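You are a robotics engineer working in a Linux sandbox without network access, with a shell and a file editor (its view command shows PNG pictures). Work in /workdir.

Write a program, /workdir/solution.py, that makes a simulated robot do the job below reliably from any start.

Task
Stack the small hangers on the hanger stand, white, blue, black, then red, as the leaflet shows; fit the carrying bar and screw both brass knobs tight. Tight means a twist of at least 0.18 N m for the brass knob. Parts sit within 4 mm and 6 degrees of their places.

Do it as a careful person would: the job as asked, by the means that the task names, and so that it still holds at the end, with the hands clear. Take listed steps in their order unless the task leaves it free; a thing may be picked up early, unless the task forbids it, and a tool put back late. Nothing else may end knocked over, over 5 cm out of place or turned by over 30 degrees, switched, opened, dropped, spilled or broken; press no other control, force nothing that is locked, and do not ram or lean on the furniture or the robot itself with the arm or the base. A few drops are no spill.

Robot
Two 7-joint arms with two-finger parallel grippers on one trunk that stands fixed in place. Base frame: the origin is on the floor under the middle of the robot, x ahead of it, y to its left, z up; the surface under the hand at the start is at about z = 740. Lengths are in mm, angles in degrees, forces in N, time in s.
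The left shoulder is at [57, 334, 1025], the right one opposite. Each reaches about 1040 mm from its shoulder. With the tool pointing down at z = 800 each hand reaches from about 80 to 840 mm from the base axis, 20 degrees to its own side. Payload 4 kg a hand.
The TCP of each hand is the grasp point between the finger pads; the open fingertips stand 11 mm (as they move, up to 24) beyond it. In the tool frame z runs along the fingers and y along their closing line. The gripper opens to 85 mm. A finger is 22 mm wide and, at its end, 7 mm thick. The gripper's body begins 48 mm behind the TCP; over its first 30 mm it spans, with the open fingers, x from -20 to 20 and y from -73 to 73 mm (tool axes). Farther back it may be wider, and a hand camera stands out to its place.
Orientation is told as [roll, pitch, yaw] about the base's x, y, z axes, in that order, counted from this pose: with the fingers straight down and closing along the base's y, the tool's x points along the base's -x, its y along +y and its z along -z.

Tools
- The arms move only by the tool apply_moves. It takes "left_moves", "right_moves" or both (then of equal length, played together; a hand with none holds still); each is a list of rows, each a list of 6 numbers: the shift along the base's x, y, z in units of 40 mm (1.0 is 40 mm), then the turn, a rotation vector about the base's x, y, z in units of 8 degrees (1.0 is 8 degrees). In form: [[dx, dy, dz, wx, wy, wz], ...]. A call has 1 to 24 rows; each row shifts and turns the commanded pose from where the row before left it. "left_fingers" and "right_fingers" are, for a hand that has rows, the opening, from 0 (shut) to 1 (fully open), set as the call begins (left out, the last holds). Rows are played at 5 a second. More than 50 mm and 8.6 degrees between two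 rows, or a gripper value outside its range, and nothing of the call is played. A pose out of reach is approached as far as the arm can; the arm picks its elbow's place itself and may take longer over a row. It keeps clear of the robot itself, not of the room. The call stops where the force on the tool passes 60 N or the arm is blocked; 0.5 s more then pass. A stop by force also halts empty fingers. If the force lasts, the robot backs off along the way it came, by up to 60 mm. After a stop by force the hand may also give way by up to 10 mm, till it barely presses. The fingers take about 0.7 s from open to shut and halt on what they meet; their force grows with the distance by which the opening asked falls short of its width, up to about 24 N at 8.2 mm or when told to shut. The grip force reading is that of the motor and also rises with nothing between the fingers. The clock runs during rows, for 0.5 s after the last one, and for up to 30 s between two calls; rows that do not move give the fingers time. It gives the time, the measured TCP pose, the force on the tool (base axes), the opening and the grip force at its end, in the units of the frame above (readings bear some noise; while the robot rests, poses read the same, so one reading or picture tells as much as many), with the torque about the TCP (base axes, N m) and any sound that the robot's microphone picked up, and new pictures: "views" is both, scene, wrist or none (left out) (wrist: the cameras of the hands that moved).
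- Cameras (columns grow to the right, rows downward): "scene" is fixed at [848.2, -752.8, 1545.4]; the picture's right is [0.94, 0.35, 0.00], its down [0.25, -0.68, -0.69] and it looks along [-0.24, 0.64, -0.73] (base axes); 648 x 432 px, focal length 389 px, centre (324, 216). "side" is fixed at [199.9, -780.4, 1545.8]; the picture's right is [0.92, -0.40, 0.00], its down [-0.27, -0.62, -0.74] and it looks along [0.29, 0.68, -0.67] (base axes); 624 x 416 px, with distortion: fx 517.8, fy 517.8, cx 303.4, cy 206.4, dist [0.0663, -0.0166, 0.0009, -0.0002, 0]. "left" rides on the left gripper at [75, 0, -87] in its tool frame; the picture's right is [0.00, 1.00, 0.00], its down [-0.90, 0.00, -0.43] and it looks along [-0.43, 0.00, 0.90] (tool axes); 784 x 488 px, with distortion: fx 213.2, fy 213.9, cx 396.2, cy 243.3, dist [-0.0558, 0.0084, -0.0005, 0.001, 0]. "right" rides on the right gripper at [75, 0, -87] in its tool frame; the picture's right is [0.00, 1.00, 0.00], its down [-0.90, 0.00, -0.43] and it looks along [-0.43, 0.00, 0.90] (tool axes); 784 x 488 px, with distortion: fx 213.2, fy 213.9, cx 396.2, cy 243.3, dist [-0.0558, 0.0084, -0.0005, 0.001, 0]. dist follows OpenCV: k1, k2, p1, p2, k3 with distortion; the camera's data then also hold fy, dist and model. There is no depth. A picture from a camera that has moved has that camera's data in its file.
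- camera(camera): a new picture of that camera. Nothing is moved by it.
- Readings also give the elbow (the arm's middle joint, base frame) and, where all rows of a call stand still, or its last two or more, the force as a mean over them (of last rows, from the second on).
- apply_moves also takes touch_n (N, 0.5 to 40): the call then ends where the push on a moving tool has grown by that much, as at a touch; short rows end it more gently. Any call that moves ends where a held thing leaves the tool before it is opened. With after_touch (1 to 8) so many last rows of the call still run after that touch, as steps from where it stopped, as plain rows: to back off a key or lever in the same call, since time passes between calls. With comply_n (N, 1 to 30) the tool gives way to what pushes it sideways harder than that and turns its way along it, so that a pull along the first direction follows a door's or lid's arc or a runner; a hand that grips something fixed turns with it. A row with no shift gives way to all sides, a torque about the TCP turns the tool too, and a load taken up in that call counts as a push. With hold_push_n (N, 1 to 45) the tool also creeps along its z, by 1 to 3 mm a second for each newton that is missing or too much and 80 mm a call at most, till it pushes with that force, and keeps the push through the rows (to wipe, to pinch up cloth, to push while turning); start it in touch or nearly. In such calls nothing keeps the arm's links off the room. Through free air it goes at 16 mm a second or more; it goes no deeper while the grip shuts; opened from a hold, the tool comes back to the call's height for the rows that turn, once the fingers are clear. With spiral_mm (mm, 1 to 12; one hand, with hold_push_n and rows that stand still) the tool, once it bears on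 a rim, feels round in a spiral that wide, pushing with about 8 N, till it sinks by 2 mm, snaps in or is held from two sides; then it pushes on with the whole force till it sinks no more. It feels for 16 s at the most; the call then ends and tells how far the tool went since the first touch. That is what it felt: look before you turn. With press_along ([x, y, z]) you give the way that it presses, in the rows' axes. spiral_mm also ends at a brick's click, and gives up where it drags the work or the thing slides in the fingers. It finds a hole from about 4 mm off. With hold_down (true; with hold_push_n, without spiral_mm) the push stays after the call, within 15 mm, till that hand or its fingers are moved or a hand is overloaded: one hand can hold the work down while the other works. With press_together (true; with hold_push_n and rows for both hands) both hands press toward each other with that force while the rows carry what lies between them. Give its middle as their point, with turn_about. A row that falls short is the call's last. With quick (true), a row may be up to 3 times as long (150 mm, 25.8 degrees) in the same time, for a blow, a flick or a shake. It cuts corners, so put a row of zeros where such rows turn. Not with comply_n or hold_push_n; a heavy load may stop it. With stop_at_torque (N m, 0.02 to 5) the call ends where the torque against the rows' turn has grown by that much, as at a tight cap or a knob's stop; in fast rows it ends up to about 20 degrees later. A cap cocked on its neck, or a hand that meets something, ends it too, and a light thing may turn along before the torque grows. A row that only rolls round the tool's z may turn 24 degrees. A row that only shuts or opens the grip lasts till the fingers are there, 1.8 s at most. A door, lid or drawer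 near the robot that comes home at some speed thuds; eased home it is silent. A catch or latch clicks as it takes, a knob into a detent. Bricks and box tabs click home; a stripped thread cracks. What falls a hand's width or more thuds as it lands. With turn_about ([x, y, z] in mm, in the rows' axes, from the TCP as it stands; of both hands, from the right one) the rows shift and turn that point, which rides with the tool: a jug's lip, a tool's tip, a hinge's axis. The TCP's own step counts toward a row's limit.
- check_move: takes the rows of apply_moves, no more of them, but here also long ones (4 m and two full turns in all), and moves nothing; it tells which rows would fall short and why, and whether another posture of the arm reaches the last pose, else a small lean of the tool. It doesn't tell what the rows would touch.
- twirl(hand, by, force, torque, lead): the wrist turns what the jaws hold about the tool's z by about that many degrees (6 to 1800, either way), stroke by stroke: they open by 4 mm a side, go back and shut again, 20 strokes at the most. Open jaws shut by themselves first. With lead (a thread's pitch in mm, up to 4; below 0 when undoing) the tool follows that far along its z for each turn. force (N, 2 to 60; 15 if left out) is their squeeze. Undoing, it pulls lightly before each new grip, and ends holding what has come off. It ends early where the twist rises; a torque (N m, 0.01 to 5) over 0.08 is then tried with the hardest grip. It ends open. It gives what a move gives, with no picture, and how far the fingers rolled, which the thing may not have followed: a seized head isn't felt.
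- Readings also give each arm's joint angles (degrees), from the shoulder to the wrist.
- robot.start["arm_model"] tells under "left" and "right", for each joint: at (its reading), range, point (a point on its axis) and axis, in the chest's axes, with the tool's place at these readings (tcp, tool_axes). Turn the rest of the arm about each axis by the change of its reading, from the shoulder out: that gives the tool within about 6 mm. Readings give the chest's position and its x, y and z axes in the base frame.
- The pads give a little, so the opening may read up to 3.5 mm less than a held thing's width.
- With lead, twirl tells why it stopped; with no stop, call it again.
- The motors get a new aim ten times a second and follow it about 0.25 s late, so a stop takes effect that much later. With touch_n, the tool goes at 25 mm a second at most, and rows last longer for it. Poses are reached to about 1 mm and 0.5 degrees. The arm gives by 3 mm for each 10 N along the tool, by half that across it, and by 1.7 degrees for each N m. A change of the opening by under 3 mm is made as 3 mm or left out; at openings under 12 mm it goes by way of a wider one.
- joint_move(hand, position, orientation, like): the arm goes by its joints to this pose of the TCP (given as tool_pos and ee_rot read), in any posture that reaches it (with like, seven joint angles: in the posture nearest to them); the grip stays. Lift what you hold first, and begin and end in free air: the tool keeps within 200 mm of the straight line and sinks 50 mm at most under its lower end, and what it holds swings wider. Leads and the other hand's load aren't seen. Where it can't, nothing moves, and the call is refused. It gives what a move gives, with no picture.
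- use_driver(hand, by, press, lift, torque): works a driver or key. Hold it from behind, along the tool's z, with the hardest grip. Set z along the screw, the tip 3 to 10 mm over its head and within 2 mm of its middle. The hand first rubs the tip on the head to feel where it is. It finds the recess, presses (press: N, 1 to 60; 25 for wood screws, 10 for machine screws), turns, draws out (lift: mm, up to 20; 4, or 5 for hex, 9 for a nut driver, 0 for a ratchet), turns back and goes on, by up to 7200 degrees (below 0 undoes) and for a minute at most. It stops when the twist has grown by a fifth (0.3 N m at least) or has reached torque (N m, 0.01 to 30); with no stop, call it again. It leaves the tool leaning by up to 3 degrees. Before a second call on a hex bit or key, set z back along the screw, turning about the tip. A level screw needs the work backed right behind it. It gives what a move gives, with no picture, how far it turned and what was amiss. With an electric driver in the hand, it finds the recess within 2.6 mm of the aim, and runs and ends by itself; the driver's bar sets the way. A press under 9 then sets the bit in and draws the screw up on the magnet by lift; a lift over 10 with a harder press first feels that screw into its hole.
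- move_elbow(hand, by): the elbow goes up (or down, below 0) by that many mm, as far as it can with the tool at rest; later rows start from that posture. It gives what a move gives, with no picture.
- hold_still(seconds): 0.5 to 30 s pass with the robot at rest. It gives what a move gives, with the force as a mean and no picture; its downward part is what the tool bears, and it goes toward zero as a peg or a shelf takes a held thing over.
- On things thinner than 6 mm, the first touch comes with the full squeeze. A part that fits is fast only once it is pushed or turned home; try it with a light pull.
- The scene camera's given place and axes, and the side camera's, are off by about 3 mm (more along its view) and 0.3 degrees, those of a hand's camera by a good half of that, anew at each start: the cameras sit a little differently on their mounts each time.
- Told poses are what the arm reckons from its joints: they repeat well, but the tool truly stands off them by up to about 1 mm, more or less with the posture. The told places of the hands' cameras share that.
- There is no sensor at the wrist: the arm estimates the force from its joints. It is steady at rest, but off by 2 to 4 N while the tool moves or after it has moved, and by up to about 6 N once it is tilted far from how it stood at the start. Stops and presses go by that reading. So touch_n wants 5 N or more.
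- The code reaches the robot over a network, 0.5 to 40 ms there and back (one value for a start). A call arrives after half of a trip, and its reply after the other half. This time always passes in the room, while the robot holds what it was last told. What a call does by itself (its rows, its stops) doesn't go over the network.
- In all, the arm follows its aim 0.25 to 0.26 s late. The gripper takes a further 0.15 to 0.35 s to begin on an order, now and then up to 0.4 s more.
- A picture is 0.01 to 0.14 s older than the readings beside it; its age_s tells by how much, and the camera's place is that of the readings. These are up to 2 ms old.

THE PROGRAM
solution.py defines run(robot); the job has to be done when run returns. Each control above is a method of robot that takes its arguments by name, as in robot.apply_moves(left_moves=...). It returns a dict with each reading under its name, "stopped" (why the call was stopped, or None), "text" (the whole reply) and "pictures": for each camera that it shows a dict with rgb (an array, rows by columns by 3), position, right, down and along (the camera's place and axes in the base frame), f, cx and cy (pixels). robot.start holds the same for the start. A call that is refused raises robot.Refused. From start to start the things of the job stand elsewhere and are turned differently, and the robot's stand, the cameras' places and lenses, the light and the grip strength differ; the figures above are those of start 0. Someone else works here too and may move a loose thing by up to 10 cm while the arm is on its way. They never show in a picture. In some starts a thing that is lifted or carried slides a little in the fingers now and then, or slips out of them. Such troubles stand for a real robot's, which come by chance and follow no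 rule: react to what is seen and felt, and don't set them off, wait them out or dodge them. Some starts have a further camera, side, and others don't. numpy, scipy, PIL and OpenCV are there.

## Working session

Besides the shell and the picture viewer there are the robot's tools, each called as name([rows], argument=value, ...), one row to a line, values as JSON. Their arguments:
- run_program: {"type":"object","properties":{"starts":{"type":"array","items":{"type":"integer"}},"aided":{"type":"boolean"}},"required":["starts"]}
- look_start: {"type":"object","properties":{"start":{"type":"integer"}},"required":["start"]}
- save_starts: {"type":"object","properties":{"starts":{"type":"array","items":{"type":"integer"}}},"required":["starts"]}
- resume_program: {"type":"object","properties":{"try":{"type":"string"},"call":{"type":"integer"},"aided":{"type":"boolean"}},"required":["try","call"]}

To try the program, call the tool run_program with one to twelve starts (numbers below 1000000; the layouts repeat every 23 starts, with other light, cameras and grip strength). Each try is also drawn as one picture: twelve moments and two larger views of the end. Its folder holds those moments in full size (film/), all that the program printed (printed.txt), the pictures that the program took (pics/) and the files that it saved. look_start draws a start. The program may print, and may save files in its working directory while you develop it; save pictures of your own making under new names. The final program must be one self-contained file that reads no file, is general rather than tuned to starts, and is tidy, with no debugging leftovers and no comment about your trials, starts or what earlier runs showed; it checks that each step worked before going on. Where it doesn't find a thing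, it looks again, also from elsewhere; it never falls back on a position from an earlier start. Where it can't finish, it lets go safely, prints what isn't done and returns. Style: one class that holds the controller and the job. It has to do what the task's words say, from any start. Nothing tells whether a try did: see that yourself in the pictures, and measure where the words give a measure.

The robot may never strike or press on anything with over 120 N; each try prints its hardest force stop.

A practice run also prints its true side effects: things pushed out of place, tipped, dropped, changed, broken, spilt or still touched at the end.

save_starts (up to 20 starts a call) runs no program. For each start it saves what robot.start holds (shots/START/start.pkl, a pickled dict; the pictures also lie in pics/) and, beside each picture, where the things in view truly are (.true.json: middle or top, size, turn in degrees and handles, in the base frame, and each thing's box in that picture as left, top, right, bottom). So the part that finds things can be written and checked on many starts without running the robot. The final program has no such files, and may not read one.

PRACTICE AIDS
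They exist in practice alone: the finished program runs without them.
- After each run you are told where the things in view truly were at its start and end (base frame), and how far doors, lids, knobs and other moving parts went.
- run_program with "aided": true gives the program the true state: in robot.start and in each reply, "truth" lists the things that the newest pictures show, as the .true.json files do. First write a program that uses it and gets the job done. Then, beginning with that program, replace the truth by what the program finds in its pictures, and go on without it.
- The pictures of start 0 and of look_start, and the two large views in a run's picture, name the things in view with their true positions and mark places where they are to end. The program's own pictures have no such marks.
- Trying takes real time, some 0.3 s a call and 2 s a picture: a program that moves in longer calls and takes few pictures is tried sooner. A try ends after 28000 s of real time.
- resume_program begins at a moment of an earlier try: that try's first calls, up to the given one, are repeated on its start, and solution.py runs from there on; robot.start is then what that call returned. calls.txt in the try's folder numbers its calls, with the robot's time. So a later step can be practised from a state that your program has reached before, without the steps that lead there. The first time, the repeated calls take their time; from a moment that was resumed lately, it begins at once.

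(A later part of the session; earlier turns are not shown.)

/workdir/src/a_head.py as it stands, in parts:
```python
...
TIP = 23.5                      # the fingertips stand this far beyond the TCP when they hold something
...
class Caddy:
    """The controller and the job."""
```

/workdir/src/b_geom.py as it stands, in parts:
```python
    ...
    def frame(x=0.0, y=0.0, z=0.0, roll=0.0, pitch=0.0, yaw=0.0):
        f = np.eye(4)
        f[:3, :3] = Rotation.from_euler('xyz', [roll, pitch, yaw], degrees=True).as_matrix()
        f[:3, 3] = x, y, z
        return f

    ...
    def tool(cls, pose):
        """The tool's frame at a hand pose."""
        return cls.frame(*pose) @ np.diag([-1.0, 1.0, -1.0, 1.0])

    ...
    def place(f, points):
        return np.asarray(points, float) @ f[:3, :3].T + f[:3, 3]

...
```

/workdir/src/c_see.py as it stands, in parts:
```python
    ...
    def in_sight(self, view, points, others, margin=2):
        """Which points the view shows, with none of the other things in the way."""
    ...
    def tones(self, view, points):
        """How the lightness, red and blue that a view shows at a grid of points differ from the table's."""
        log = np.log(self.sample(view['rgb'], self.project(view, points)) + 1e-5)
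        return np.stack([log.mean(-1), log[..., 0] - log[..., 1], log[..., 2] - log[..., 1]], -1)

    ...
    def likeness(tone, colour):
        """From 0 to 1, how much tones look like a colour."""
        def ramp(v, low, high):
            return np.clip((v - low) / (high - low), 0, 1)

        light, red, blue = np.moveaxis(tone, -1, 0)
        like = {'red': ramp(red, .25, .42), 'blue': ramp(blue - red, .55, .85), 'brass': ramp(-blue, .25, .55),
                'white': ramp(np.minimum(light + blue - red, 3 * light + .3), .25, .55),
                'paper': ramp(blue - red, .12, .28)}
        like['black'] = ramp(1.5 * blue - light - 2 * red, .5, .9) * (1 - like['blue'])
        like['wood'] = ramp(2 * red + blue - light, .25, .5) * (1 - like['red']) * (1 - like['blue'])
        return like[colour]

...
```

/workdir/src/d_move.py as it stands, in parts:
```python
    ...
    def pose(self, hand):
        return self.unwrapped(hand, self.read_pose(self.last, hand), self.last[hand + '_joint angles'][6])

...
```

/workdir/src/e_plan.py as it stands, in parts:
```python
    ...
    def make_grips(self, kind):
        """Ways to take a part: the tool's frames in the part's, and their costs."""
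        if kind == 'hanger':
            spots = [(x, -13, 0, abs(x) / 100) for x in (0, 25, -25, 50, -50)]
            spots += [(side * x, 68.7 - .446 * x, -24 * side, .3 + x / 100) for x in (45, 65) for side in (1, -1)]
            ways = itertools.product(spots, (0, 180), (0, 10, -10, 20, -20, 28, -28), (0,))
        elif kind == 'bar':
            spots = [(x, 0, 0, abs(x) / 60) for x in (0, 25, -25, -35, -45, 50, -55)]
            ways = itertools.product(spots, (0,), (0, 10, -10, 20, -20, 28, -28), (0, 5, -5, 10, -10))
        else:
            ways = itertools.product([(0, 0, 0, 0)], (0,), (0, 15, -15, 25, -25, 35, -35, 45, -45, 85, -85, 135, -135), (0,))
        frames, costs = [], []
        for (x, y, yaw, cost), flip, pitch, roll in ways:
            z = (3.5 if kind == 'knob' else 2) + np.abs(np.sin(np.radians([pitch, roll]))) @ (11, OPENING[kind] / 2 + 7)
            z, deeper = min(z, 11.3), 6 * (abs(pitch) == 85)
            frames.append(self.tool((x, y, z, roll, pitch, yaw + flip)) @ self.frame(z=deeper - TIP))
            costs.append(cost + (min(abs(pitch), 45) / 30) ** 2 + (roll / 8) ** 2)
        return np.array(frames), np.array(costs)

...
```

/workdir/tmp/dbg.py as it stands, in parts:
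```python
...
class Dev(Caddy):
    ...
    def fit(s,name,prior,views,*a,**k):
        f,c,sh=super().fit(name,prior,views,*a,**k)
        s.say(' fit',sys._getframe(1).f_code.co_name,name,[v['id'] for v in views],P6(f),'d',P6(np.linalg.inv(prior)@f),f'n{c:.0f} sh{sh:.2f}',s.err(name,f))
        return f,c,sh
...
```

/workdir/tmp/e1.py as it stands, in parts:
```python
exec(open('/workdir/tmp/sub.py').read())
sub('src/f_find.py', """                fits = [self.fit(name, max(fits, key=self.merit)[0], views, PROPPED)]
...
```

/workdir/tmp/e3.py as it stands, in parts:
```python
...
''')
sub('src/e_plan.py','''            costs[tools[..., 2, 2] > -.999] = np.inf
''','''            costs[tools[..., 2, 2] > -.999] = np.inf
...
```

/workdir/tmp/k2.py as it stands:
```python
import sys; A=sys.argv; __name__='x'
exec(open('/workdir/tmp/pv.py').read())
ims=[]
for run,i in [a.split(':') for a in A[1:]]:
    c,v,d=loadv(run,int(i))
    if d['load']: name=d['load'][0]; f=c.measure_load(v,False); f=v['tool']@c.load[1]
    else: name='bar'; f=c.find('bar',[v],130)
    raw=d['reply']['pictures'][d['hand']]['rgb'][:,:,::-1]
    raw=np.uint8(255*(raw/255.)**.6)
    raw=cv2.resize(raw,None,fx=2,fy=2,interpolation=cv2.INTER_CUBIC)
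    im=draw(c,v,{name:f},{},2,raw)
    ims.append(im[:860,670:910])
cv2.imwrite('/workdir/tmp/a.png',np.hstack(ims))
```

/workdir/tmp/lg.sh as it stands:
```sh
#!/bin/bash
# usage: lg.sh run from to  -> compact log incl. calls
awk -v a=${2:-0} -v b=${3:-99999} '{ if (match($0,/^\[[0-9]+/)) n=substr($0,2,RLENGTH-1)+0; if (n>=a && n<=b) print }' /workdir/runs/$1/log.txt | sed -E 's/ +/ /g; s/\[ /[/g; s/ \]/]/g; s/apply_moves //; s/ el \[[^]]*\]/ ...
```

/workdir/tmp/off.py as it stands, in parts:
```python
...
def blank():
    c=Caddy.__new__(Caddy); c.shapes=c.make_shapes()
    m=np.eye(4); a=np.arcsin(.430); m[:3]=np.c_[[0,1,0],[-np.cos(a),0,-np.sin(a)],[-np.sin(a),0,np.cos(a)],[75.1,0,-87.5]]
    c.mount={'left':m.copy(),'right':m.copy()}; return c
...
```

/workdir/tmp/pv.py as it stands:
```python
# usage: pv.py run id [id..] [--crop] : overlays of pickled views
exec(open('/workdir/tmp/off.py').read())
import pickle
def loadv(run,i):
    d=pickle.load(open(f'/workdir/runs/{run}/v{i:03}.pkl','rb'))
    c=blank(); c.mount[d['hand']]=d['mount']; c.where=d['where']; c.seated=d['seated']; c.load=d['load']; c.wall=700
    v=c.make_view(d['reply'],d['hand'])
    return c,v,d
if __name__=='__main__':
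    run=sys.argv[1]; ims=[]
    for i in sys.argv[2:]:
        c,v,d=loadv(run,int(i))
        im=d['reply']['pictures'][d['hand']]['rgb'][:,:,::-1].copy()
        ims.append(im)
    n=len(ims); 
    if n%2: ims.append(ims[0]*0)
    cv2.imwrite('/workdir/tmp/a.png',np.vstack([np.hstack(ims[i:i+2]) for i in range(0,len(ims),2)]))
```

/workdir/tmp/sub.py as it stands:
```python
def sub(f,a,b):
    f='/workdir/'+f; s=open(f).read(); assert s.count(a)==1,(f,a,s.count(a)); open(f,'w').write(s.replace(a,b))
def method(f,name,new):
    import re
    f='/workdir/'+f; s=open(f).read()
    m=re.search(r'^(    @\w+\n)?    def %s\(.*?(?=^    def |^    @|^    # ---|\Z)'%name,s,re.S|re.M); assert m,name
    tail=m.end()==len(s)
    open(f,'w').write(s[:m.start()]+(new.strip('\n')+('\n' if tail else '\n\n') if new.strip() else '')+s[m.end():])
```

```bash
cd /workdir; W=170 tmp/lg.sh 028_start31 205 322 | grep -v "fallen_fits\| match \| \. left\| \. right\| \. move_el\| \. joint\| \. twirl\|TEXT\|LOWER\|AIM\|THREAD" | cut -c1-150; python3 tmp/pv.py 028_start31 70 71 72 73
```

```text
[205 t386] fit measure_load bar [46] [590.6 -8.7 937.5 -0. 0.7 2.3] d [1. -1.4 -0.7 -0.2 0.8 -1.7] n131 sh0.80 
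[205 t386] fit find stand [46] [582.6 82.6 739.7 -0. -0. 3.8] d [0.3 0.1 -0.3 -0. -0. -0.3] n193 sh0.82 
[205 t386] fit find stand [46] [577. 81.6 739.8 0. -0. 3.7] d [-1. 0.6 -0.2 0. -0. 0.7] n126 sh0.52 
[207 t390] fit measure_load bar [47] [583.7 80.6 871. 0.3 2. 1.4] d [1. -1.4 -2.8 0.3 2.1 -1.9] n72 sh0.49 
[207 t390] fit aim stand [47] [582.5 81.7 739.5 0. -0. 3.6] d [-0.2 -0.9 -0.5 0. -0. -0.2] n108 sh0.90 
[207 t390] fit aim stand [46, 47] [582.4 82.4 740.2 0. -0. 3.8] d [-0.2 -0.2 0.2 0. -0. 0.] n288 sh0.82 
[210 t395] lower -> 4.582025024818222
[211 t396] fit measure_load bar [48] [584.9 83. 855.1 0.4 0.6 2.7] d [3.7 -0.8 -1.1 0.1 0.3 -1.3] n54 sh0.37 
[212 t398] thread_on -> False
[214 t400] fit measure_load bar [49] [592.9 -7.1 934.5 -0.2 2.5 3.3] d [-3.3 -0.4 -2.5 -0. 2.3 -0.7] n64 sh0.44 
[214 t400] fit find stand [49] [582.9 82.9 739.6 -0. -0. 3.9] d [0.6 0.6 -0.4 -0. -0. 0.1] n181 sh0.79 
[214 t400] fit find stand [49] [578. 78.7 740.4 0. 0. 5.4] d [0. 0.7 0.4 0. 0. -0.6] n98 sh0.43 
[216 t404] fit measure_load bar [50] [582.2 83. 871.9 -0.1 0.6 3.5] d [-0.7 0.2 -1. -0.3 0.7 0.] n69 sh0.48 
[216 t404] fit aim stand [50] [583.1 82. 739.5 0. -0. 3.8] d [0.2 -0.9 -0.5 0. -0. -0.1] n115 sh0.83 
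[216 t404] fit aim stand [49, 50] [582.7 82.5 740.6 0.1 -0.1 3.9] d [-0.2 -0.4 0.6 0.1 -0.1 0.1] n289 sh0.79 
[216 t404] MISS [-1.1 1.4 21.2 0.2 0.3 0.2] [np.False_, np.False_] next [0.5 0. 0. 0. 0. 0.]
[219 t409] lower -> -0.24916526381662152
[220 t409] fit measure_load bar [51] [582.3 83. 856.6 -0.6 -4.2 4.4] d [-0.6 -0. 4.4 -0.6 -3.9 0.4] n82 sh0.51 
[221 t412] thread_on -> False
[223 t414] fit measure_load bar [52] [596.2 -6.6 937.6 -0.3 0.1 3.8] d [0.3 -0. -0.3 -0.4 -0. 0.1] n90 sh0.56 
[223 t414] fit find stand [52] [582.6 82.2 739.7 0. -0. 4.1] d [-0. -0.2 -0.3 0. -0. 0.2] n182 sh0.78 
[223 t414] fit find stand [52] [582.8 79.7 740. 0. 0. 5.6] d [2. 1.5 -0. 0. 0. -0.4] n114 sh0.48 
[225 t418] fit measure_load bar [53] [583.2 82.1 873.1 -0.5 -0.2 4.4] d [0.1 0.1 0.3 -0.5 -0.2 0.1] n83 sh0.52 
[225 t418] fit aim stand [53] [582.6 81.6 739.5 0. -0. 4.1] d [0. -0.6 -0.5 0. -0. -0.] n92 sh0.80 
[225 t418] fit aim stand [52, 53] [582.4 82. 740.4 0.1 -0.1 4.2] d [-0.2 -0.2 0.4 0.1 -0.1 0.1] n268 sh0.78 
[225 t418] MISS [0.3 0.8 17.2 -0. -0.3 0.1] [np.False_, np.True_] next [0.5 0. 0. 0. 0. -0.3]
[228 t423] lower -> -0.012575674882668864
[229 t424] fit measure_load bar [54] [582.8 82.6 856.6 -0.2 -4.1 4.4] d [0.2 0.3 4.3 -0.2 -3.8 0.6] n88 sh0.52 
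[230 t426] thread_on -> False
[232 t429] fit measure_load bar [55] [593.3 -11.3 937.5 -1. 0.9 2.6] d [-0.8 -3.8 -0.8 -0.9 0.9 -1.7] n134 sh0.80 
[232 t429] fit find stand [55] [583. 81.7 739.7 -0. -0. 3.9] d [0.6 -0.3 -0.3 -0. -0. -0.2] n169 sh0.78 
[232 t429] fit find stand [55] [581.6 79.2 740.3 0. -0. 5.5] d [0.7 1.1 0.3 0. -0. -0.5] n101 sh0.45 
[234 t432] fit measure_load bar [56] [583.8 80.4 872.9 -0.6 -0.4 3.8] d [0.6 -0.5 0.3 -0.5 -0.5 -0.1] n117 sh0.69 
[234 t432] fit aim stand [56] [582.6 81.5 739.8 0. -0. 4.] d [-0.4 -0.2 -0.2 0. -0. 0.1] n74 sh0.74 
[234 t432] fit aim stand [55, 56] [582.6 81.6 740. 0. 0. 4.1] d [-0.4 -0. 0. 0. 0. 0.1] n234 sh0.73 
[234 t432] MISS [0.4 0.5 17.3 0.1 -0.2 -0.2] [np.False_, np.True_] next [0.5 -0.5 0. 0. 0. -0.3]
[237 t438] lower -> 0.7366591525358217
[238 t438] fit measure_load bar [57] [582.6 81.4 853.4 -0.5 -0.7 4.] d [-0.1 0.2 0.3 -0.3 -0.6 0.4] n112 sh0.67 
[239 t442] lower -> 8.194700288386343
[239 t442] thread_on -> True
[241 t445] CONFIRM right bar [0. 0. 95. 0. 0. 0.]
[242 t445] IN_SEAT bar [0. 0. 95. 0. 0. 0.]
[242 t445] in_seat -> True
[242 t445] INSTALL first knob
[242 t445] SET_UPRIGHT first knob
[242 t445] EXAMINE first knob
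[253 t465] fit find first knob [59, 60, 61] [696.3 -42.3 739.2 0. 0. -0.3] d [-0.7 1.4 -0.8 0. 0. -0.2] n139 sh0.78 
[253 t465] fit find first knob [59, 60, 61] [696.3 -42.2 739.1 0. 0. -0.5] d [-1.7 -0.2 -0.9 0. 0. -0.5] n141 sh0.80 
[253 t465] PICK first knob right [0. 0. 27. 0. 0. 0.]
[256 t472] fit find first knob [62] [696.3 -42. 739.7 0. 0. -0.5] d [-0. 0.2 -0.3 0. 0. -0.] n52 sh0.88 
[256 t472] fit find first knob [62] [696.3 -42. 739.6 0. 0. -0.1] d [-1.7 -3. -0.4 0. 0. -0.1] n53 sh0.90 
[259 t476] lower -> -0.6000000000000227
[262 t481] fit measure_load first knob [63] [695.8 -41.9 784. 0.2 -0.2 89.7] d [0.1 -0. -0.5 0. -0. 0.] n53 sh0.98 
[265 t486] fit measure_load first knob [64] [430. 99. 875.5 -0.1 0.1 139.1] d [0.1 0. -0.1 -0. -0. 0.] n53 sh0.98 
[265 t486] fit find_stud stud [64] [459.4 72. 848. 0. -0. 139.1] d [0.5 1.7 -0. 0. -0. -0.] n27 sh0.91 
[268 t491] lower -> 2.951812575576014
[268 t491] DROPPED at [-0.3 0.1 -7.]
[269 t493] TIGHTEN right first knob [-122. 0. 108. 0. 0. 135.]
[280 t709] CONFIRM right first knob [-122. 0. 108. 0. 0. 135.]
[281 t710] fit find stand [65] [579.1 82.1 740. 0. 0. 2.6] d [-3.5 0.7 0. 0. 0. -1.5] n71 sh0.94 
[281 t710] fit find stand [65] [578.8 82. 740. 0. -0. 2.6] d [4. 3.8 -0. 0. -0. -0.4] n70 sh0.95 
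[281 t710] IN_SEAT first knob [-122. 0. 108. 0. 0. 135.]
[281 t710] fit in_seat first knob [65] [456.6 76.1 846.9 -0. -0. 137.6] d [0.2 0.8 -1.1 -0. -0. -0.] n44 sh0.75 
[281 t710] in_seat -> True
[281 t710] INSTALL second knob
[281 t710] SET_UPRIGHT second knob
[281 t710] EXAMINE second knob
[294 t733] fit find second knob [66, 67, 68] [448.3 245.8 739.7 0. 0. -0.4] d [0.9 0.2 -0.3 0. 0. -0.4] n163 sh0.87 
[294 t733] fit find second knob [66, 67, 68] [448.3 245.8 739.8 0. 0. -0.3] d [-0.7 -0.2 -0.2 0. 0. -0.3] n165 sh0.88 
[294 t733] PICK second knob left [0. 0. 27. 0. 0. 0.]
[297 t740] fit find second knob [69] [448.5 245.9 739.7 0. -0. -0.1] d [0.2 0.1 -0.3 0. -0. 0.1] n56 sh0.93 
[297 t740] fit find second knob [69] [448.6 245.9 739.6 0. -0. 0.1] d [-0.4 -3.1 -0.4 0. -0. 0.1] n56 sh0.93 
[300 t744] lower -> -0.10000000000002274
[303 t749] fit measure_load second knob [70] [448.1 246.1 784.6 -0.3 0.1 60.1] d [0.1 0. 0.2 -0. -0. -0.] n48 sh0.98 
[306 t754] fit measure_load second knob [71] [671.9 115.2 875.8 -0.2 0. 137.5] d [0.1 0.1 -0.3 -0. 0. 0.] n37 sh0.75 
[306 t754] fit find_stud stud [71] [702.1 86.5 848. 0. -0. 137.6] d [-1.5 -0. -0. 0. -0. 0.] n29 sh0.94 
[309 t759] lower -> 6.404345414330692
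[309 t759] MISS [0.3 -0. 10.4 0.3 -0.2 0.] [False] next [-1. 0. 0. 0. 0. 0.]
[312 t762] lower -> 11.90434563462054
[312 t762] MISS [-1.2 0.3 15.9 -0. -0.1 -0.1] [False] next [1.5 0. 0. 0. 0. 0.]
[315 t766] lower -> 11.704345083895873
[315 t766] MISS [1.2 0.6 15.7 -0. 0.1 -0.1] [False] next [0. -1. 0. 0. 0. 0.]
[318 t769] lower -> 12.004345474102365
[318 t769] MISS [0.2 -0.8 16. -0.1 -0.2 -0.1] [False] next [-0.5 1.5 0. 0. 0. 0.]
[321 t773] lower -> 11.704345434818038
[321 t773] MISS [-0.8 1.3 15.7 -0.2 0. 0.4] [False] next [-1.5 -1. 0. 0. 0. 0.]
```

View /workdir/tmp/a.png

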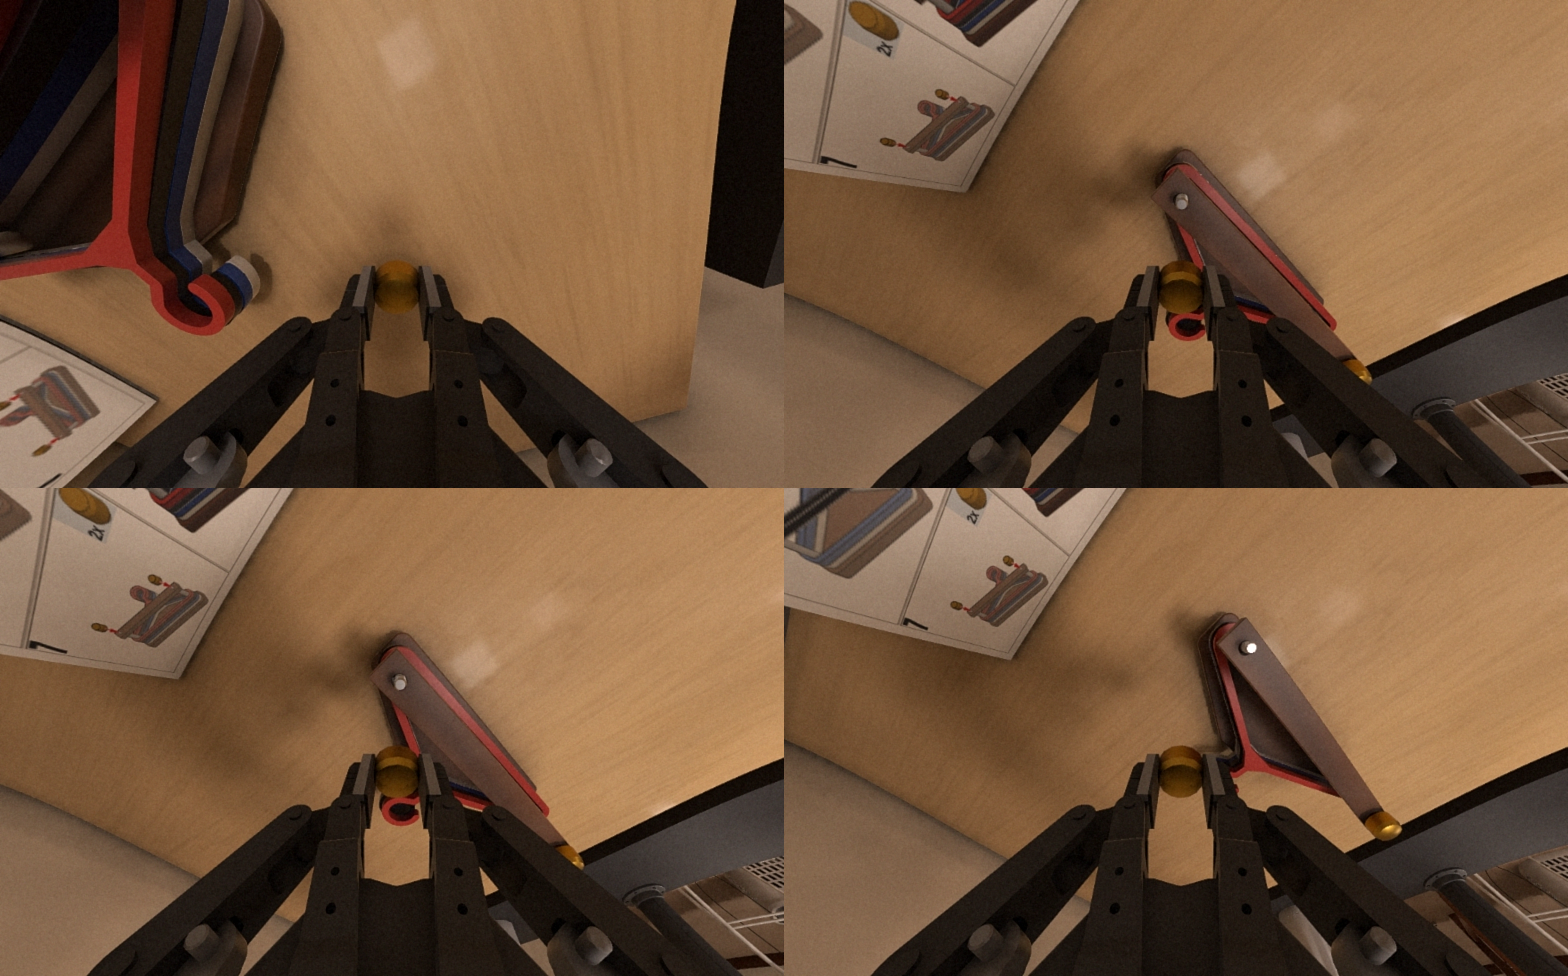

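```bash
cd /workdir; python3 tmp/k2.py 028_start31:45 028_start31:46 028_start31:47 028_start31:49 028_start31:51 028_start31:52 028_start31:55; W=170 tmp/lg.sh 028_start31 192 204 | grep "PICK\|measure"; grep -h -B3 "DROPPED\|MISS .*\[False\]" runs/02[2-8]_*/log.txt | grep "lower ->" | awk '{printf "%.1f\n",$NF}' | sort -n | uniq -c | awk '{printf "%s:%s ",$2,$1}'
```

```text
[196 t367] fit measure_load bar [45] [813.7 80.6 783.4 0.4 -0. 82.5] d [0.4 0.6 -0.8 0.2 -0.1 0.1] n142 sh0.87 
1.6:2 1.8:1 1.9:2 2.4:1 2.5:2 2.8:1 2.9:3 3.0:5 3.1:1 3.2:8 3.3:6 3.4:8 3.5:3 3.6:4 3.7:4 3.8:5 3.9:2 4.1:3 4.2:5 4.3:2 4.4:1 4.6:1 6.0:1 6.1:1 6.3:1 6.4:1 6.5:2 6.6:3 6.7:4 6.8:4 6.9:3 7.0:2 7.1:1 7.5:1 7.7:1 7.8:2 7.9:1 8.1:4 8.4:2 8.5:2 8.7:2 8.8:1 9.0:3 9.1:8 9.2:2 9.3:1 9.4:3 9.5:2 9.6:1 11.7:2 11.8:1 11.9:1 12.0:1 
```

View /workdir/tmp/a.png

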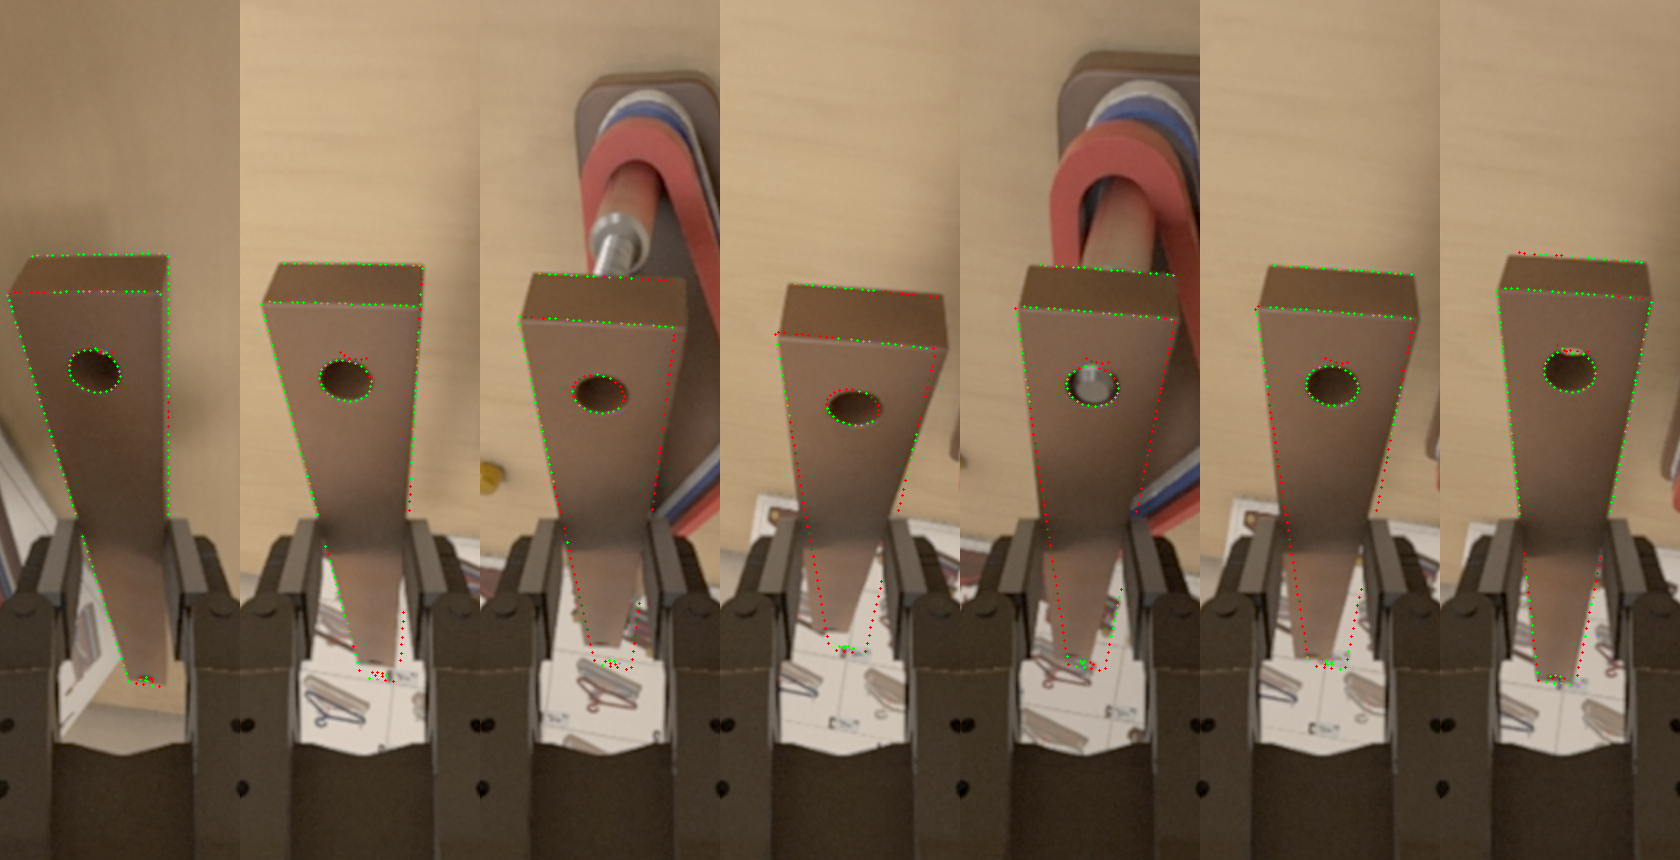

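```bash
cd /workdir; df -h . | tail -1; ls runs/*/v*.pkl | wc -l; cat > tmp/idx.py <<'EOF'
import pickle,glob,os
I={}
if os.path.exists('/workdir/tmp/idx.pkl'): I=pickle.load(open('/workdir/tmp/idx.pkl','rb'))
for f in sorted(glob.glob('/workdir/runs/0[2-9]*/v???.pkl')):
    key=(f.split('/')[-2],int(f[-7:-4]))
    if key in I: continue
    try: d=pickle.load(open(f,'rb'))
    except Exception: continue
    if 'reply' not in d or 'seated' not in d: continue
    I[key]=dict(load=d['load'],seated=d['seated'],where=d['where'],call=d.get('call'),hand=d['hand'],truth=d['reply'].get('truth'),pos=d['reply'][d['hand']+'_tool_pos'],gap=d['reply'][d['hand']+'_finger_gap'])
pickle.dump(I,open('/workdir/tmp/idx.pkl','wb')); print(len(I))
EOF
time python3 tmp/idx.py
cat > tmp/s1.py <<'EOF'
import sys; A=sys.argv; __name__='x'
exec(open('/workdir/tmp/pv.py').read())
I=pickle.load(open('/workdir/tmp/idx.pkl','rb'))
R=[]
for (run,i),e in I.items():
    if e['load'] or 'red' not in e['seated'] or 'stand' not in e['where']: continue
    goal=e['where']['stand']@Caddy.frame(z=95)
    conf='bar' in e['where'] and abs(e['where']['bar'][2,3]-835)<3 and np.linalg.norm((e['where']['bar']-goal)[:2,3])<5
    pos='bar' in e['seated'] or conf
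    survey=e['gap']>80 and e['pos'][2]>980
    if 'bar' in e['seated'] and not survey: continue
    if run=='028_start26' and 46<=i<=57: pos=True
    if run=='028_start30' and i>42: continue
    c,v,d=loadv(run,i); c.where={k:f for k,f in c.where.items() if k!='bar'}; c.seated.pop('bar',0)
    face=c.shapes['bar']['rim']-4*c.shapes['bar']['normals']; face=c.place(goal,np.c_[face,np.full(len(face),13)])
    seen=c.in_sight(v,face,{'stand':c.where['stand']})
    if seen.mean()<.3: continue
    T=c.tones(v,face[None])[0,seen]
    f,n,sh=c.fit('bar',goal,[v],(1,1,1,.3,.3,.3),None,tuple(c.where),along=False,radii=(3,2,1.5,1.5))
    R.append(dict(run=run,i=i,pos=pos,survey=survey,T=T,n=n,sh=sh,d=pose(np.linalg.inv(goal)@f),wood=c.likeness(T,'wood').mean()))
pickle.dump(R,open('/workdir/tmp/s1.pkl','wb'))
for sv in (0,1):
  for p in (1,0):
    X=[r for r in R if r['pos']==p and r['survey']==sv]
    print('survey',sv,'pos',p,len(X),'wood',np.percentile([r['wood'] for r in X],[0,2,10,50,90,98,100]),'share',np.percentile([r['sh'] for r in X],[0,2,10,50,90,98,100]))
EOF
time python3 tmp/s1.py
```

```text
/dev/vda        252G  9.2G   72G  12% /
4431
3862
survey 0 pos 1 44 wood [0.4  0.4  0.85 0.99 1.   1.   1.  ] share [0.19 0.21 0.32 0.44 0.57 0.62 0.65]
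survey 0 pos 0 28 wood [0.   0.   0.   0.02 0.83 1.   1.  ] share [0.05 0.05 0.08 0.16 0.39 0.43 0.44]
survey 1 pos 1 94 wood [0.21 0.5  0.86 0.96 1.   1.   1.  ] share [0.17 0.22 0.29 0.47 0.66 0.86 0.89]
survey 1 pos 0 83 wood [0.   0.   0.06 0.28 0.71 0.81 0.86] share [0.06 0.1  0.13 0.2  0.35 0.44 0.49]
real	0m9.588s
user	0m1.262s
sys	0m2.561s

real	0m34.810s
user	0m34.555s
sys	0m0.314s
```

```bash
cd /workdir; cat > tmp/s2.py <<'EOF'
import sys; A=sys.argv; __name__='x'
exec(open('/workdir/tmp/pv.py').read())
R=pickle.load(open('/workdir/tmp/s1.pkl','rb'))
c=blank()
im=np.full((500,1500,3),255,np.uint8)
for r in R:
    T=r['T'][::3]
    for k,(a,b) in enumerate(((0,1),(0,2),(1,2))):
        sc=lambda v,j:(v+2.2)*160 if j==0 else (v+.6)*300
        for t in T: 
            x,y=int(np.clip(sc(t[a],a),0,499))+500*k,499-int(np.clip(sc(t[b],b),0,499))
            im[y,x]=np.minimum(im[y,x],np.maximum(im[y,x].astype(int)-np.array((90,90,0) if r['pos'] else (0,60,60)),0))
for k in range(3): cv2.line(im,(500*k+(352 if k<2 else 180),0),(500*k+(352 if k<2 else 180),499),(0,160,0)); 
cv2.line(im,(0,319),(1499,319),(0,160,0))
cv2.imwrite('/workdir/tmp/a.png',im)
for r in R:
    if r['pos'] and r['wood']<.9 or not r['pos'] and r['wood']>.7:
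        print(r['run'],r['i'],r['pos'],r['survey'],'%.2f %.2f'%(r['wood'],r['sh']),np.percentile(r['T'],[10,50,90],axis=0).T.ravel(),'red %.2f'%c.likeness(r['T'],'red').mean())
EOF
python3 tmp/s2.py
```

```text
021_start0 80 False False 1.00 0.44 [-0.86 -0.49 -0.38 -0.01  0.06  0.14  0.06  0.18  0.24] red 0.00
021_start5 83 False False 1.00 0.37 [-0.78 -0.5  -0.38 -0.03  0.06  0.11  0.1   0.17  0.26] red 0.00
025_start17 43 False True 0.83 0.11 [-1.19 -1.   -0.58 -0.11  0.12  0.27  0.04  0.1   0.31] red 0.08
025_start4 42 False True 0.72 0.38 [-1.1  -0.53 -0.31 -0.09  0.03  0.65  0.08  0.22  0.28] red 0.23
025_start4 57 True False 0.41 0.19 [-0.99 -0.44 -0.   -0.03  0.01  0.64 -0.01  0.23  0.28] red 0.37
025_start4 58 True False 0.43 0.22 [-0.73 -0.44  0.01 -0.05  0.    0.59 -0.    0.23  0.27] red 0.32
025_start4 59 True False 0.40 0.22 [-0.92 -0.44 -0.   -0.05  0.01  0.64  0.02  0.25  0.29] red 0.39
025_start4 60 True True 0.50 0.27 [-1.41 -0.37 -0.01 -0.11 -0.    0.74  0.02  0.21  0.32] red 0.25
025_start4 61 True True 0.47 0.41 [-1.41 -0.41 -0.02 -0.1  -0.04  0.62  0.06  0.25  0.29] red 0.22
025_start4 62 True True 0.21 0.17 [-1.07 -0.2  -0.1  -0.18  0.01  0.86 -0.02  0.03  0.48] red 0.20
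026_start0 119 True True 0.90 0.53 [-0.99 -0.61 -0.32  0.05  0.13  0.18 -0.44  0.06  0.17] red 0.01
026_start3 111 True True 0.88 0.26 [-0.94 -0.85 -0.71  0.16  0.18  0.23 -0.78 -0.05 -0.01] red 0.01
027_start1 122 True True 0.89 0.57 [-0.78 -0.61 -0.38  0.06  0.13  0.16 -0.41  0.04  0.15] red 0.00
027_start12 69 False True 0.70 0.36 [-1.33 -0.81 -0.   -0.    0.12  0.22 -0.16 -0.    0.11] red 0.00
027_start17 65 False True 0.86 0.11 [-1.2  -0.99 -0.54 -0.11  0.12  0.19  0.05  0.1   0.24] red 0.07
027_start17 91 True True 0.88 0.55 [-0.83 -0.64 -0.31  0.06  0.12  0.22 -0.55  0.03  0.1 ] red 0.02
027_start17 92 True True 0.85 0.27 [-0.74 -0.49 -0.42  0.06  0.1   0.19 -0.75  0.1   0.14] red 0.00
027_start4 71 False True 0.74 0.40 [-1.17 -0.55 -0.33 -0.06  0.04  0.63  0.16  0.22  0.3 ] red 0.23
027_start4 116 True True 0.76 0.46 [-0.81 -0.41 -0.31  0.02  0.06  0.16 -0.92  0.15  0.19] red 0.01
027_start4 117 True True 0.86 0.41 [-0.9  -0.69 -0.48  0.06  0.13  0.29 -0.48 -0.    0.07] red 0.07
027_start6 92 True True 0.89 0.43 [-0.87 -0.68 -0.53  0.08  0.13  0.25 -0.64  0.03  0.1 ] red 0.02
027_start6 93 True True 0.86 0.52 [-0.62 -0.43 -0.37  0.03  0.08  0.13 -0.83  0.12  0.19] red 0.00
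028_start23 64 False True 0.71 0.37 [-1.57 -0.8  -0.01 -0.05  0.06  0.4   0.04  0.17  0.32] red 0.13
028_start26 43 True False 0.90 0.58 [-0.57 -0.39 -0.17 -0.03  0.02  0.11  0.09  0.2   0.25] red 0.00
028_start26 44 True False 0.83 0.57 [-0.54 -0.35 -0.14 -0.04  0.    0.06  0.14  0.22  0.26] red 0.00
028_start26 45 True False 0.81 0.56 [-0.56 -0.35 -0.14 -0.04  0.02  0.09  0.09  0.21  0.26] red 0.00
028_start26 47 True True 0.75 0.48 [-0.44 -0.31 -0.15 -0.06  0.03  0.08  0.1   0.18  0.26] red 0.00
028_start26 51 True True 0.79 0.44 [-0.48 -0.33 -0.16 -0.05  0.04  0.08  0.11  0.17  0.26] red 0.00
028_start26 55 True True 0.80 0.52 [-0.46 -0.33 -0.17 -0.06  0.04  0.08  0.1   0.16  0.26] red 0.00
028_start26 60 False True 0.75 0.10 [-0.52 -0.43  0.14 -0.02  0.11  0.15 -0.    0.03  0.11] red 0.00
028_start26 63 False False 0.75 0.14 [-1.12 -0.81  0.06 -0.02  0.13  0.2  -0.04  0.06  0.13] red 0.00
028_start27 37 False True 0.74 0.38 [-1.04 -0.49 -0.28 -0.09  0.02  0.6   0.09  0.21  0.29] red 0.21
028_start27 45 False False 1.00 0.43 [-0.91 -0.61 -0.52  0.03  0.11  0.15  0.04  0.12  0.21] red 0.00
028_start29 48 True True 0.85 0.40 [-0.62 -0.47 -0.4   0.03  0.08  0.14 -0.84  0.11  0.19] red 0.00
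028_start31 78 True True 0.83 0.45 [-0.84 -0.72 -0.25  0.03  0.13  0.2  -0.17  0.01  0.09] red 0.01
028_start34 35 False True 0.75 0.46 [-0.8  -0.62 -0.35 -0.1   0.04  0.51  0.08  0.2   0.29] red 0.17
028_start34 37 False True 0.79 0.14 [-1.04 -0.88 -0.44 -0.09  0.1   0.46  0.04  0.12  0.23] red 0.13
```

View /workdir/tmp/a.png

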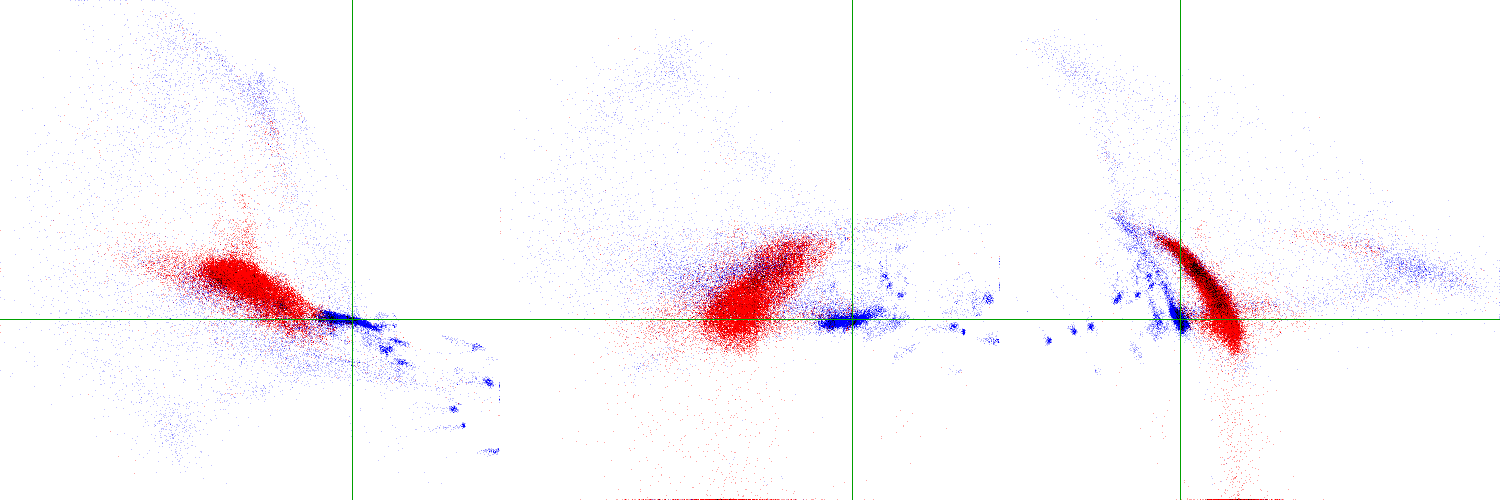

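```bash
cd /workdir; cat > tmp/e2.py <<'EOF'
exec(open('/workdir/tmp/sub.py').read())
sub('src/c_see.py', "ramp(2 * red + blue - light, .25, .5)", "ramp(2 * red + 1.6 * blue - light, .28, .5)")
sub('src/e_plan.py', """            frames.append(self.tool((x, y, z, roll, pitch, yaw + flip)) @ self.frame(z=deeper - TIP))
""", """            frames.append(self.frame(x, y, z, roll) @ self.tool((0, 0, 0, 0, pitch, yaw + flip)) @ self.frame(z=deeper - TIP))
""")
EOF
python3 tmp/e2.py
cat > tmp/s3.py <<'EOF'
import sys; A=sys.argv; __name__='x'
exec(open('/workdir/tmp/pv.py').read())
R=pickle.load(open('/workdir/tmp/s1.pkl','rb'))
c=blank()
for r in R:
    w=c.likeness(r['T'],'wood').mean()
    if r['pos'] and w<.9 or not r['pos'] and w>.7:
        print(r['run'],r['i'],r['pos'],r['survey'],'%.2f %.2f'%(w,r['sh']),'red %.2f'%c.likeness(r['T'],'red').mean())
EOF
python3 tmp/s3.py; cat tmp/pl.sh; cat tmp/k7.py; grep -h "PICK bar" runs/02[0-8]_*/log.txt | sed -E 's/.*\[ *//; s/\]//' | awk '{print $4}' | sort | uniq -c
```

```text
021_start0 80 False False 1.00 0.44 red 0.00
021_start10 38 False True 0.74 0.17 red 0.15
021_start10 42 False True 0.73 0.19 red 0.15
021_start5 83 False False 1.00 0.37 red 0.00
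021_start7 48 False True 0.73 0.20 red 0.14
025_start13 58 True True 0.89 0.35 red 0.01
025_start13 60 True True 0.88 0.34 red 0.00
025_start17 43 False True 0.85 0.11 red 0.08
025_start4 42 False True 0.73 0.38 red 0.23
025_start4 57 True False 0.41 0.19 red 0.37
025_start4 58 True False 0.43 0.22 red 0.32
025_start4 59 True False 0.40 0.22 red 0.39
025_start4 60 True True 0.53 0.27 red 0.25
025_start4 61 True True 0.62 0.41 red 0.22
025_start4 62 True True 0.22 0.17 red 0.20
026_start0 107 True True 0.87 0.43 red 0.00
026_start0 114 True True 0.87 0.44 red 0.00
026_start0 118 True True 0.88 0.42 red 0.00
026_start0 119 True True 0.88 0.53 red 0.01
026_start2 93 True True 0.90 0.39 red 0.01
026_start3 109 True True 0.89 0.29 red 0.01
026_start3 111 True True 0.85 0.26 red 0.01
027_start1 122 True True 0.87 0.57 red 0.00
027_start1 124 True True 0.90 0.53 red 0.00
027_start1 131 True True 0.89 0.54 red 0.00
027_start1 133 True True 0.89 0.53 red 0.01
027_start12 69 False True 0.71 0.36 red 0.00
027_start17 65 False True 0.88 0.11 red 0.07
027_start17 91 True True 0.82 0.55 red 0.02
027_start17 92 True True 0.78 0.27 red 0.00
027_start17 93 True True 0.87 0.46 red 0.06
027_start4 71 False True 0.75 0.40 red 0.23
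027_start4 116 True True 0.74 0.46 red 0.01
027_start4 117 True True 0.83 0.41 red 0.07
027_start6 92 True True 0.83 0.43 red 0.02
027_start6 93 True True 0.84 0.52 red 0.00
028_start23 64 False True 0.71 0.37 red 0.13
028_start26 60 False True 0.77 0.10 red 0.00
028_start26 63 False False 0.75 0.14 red 0.00
028_start27 37 False True 0.76 0.38 red 0.21
028_start27 45 False False 1.00 0.43 red 0.00
028_start29 47 True True 0.86 0.49 red 0.01
028_start29 48 True True 0.84 0.40 red 0.00
028_start31 78 True True 0.80 0.45 red 0.01
028_start34 35 False True 0.77 0.46 red 0.17
028_start34 37 False True 0.82 0.14 red 0.13
#!/bin/bash
cd /workdir; (python3 tmp/plan.py 0 1 2 3 4 5 6 7 8 9 10 11 > tmp/o1.txt 2>&1 &  python3 tmp/plan.py 12 13 14 15 16 17 18 19 20 21 22 > tmp/o2.txt 2>&1; wait); cat tmp/o1.txt tmp/o2.txt | sed -E 's/ +/ /g' | awk -F'|' '{s=$1; sub(/ w.*/,"",s); o=""; for(i=1;i<=NF;i++) if ($i ~ /bar|FAIL|PUT|Err/) o=o "|" $i; print s o}' | cut -c1-230
import sys; B=sys.argv; sys.argv=sys.argv[:1]
exec(open('/workdir/tmp/k3.py').read())
RUNS='015_start9 017_start1 017_start2 017_start3 021_start0 021_start7 021_start5 021_start8'.split()
def seqs(want,runs=RUNS,most=9):
    S=[]
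    for run in runs:
        cur=None
        for line in open(f'/workdir/runs/{run}/log.txt'):
            if 'PICK' in line: cur=[]; S.append((run,cur))
            m=re.search(r'fit measure_load (.*) \[(\d+)\]',line)
            if m and Caddy.kind(m[1])==want and len(cur)<most: cur.append(int(m[2]))
    return [s for s in S if s[1]]
def go(want,label,S,verbose=False):
    E=[]
    for run,ids in S:
        load=None; out=[]
        for i in ids:
            c,v,d=loadv(run,i)
            if load: c.load=load
            f0=v['tool']@c.load[1]
            if want=='hanger' and 755<f0[2,3]<795 and load: continue
            f=c.measure_load(v,False); load=c.load; e=terr(c,d["reply"]["truth"],load[0],v["tool"]@load[1])
            if e is None: continue
            if abs(e[4])>90: e[4]=c.lean(f)-(180-(c.lean(f)-e[4]))
            E.append(e); out.append(f"{i}:{e[0]:.1f},{e[1]:.1f},{e[2]:.1f},{e[4]:.1f}")
        if verbose: print(run,*out)
    E=np.array(E); print(label,len(E),'rms',np.sqrt((E**2).mean(0)),'mean',E.mean(0),'max',np.abs(E).max(0),flush=True)
if len(B)>1: exec(B[1])
     11 -10.
     27 -5.
     20 0.
      1 10.
     17 5.
```

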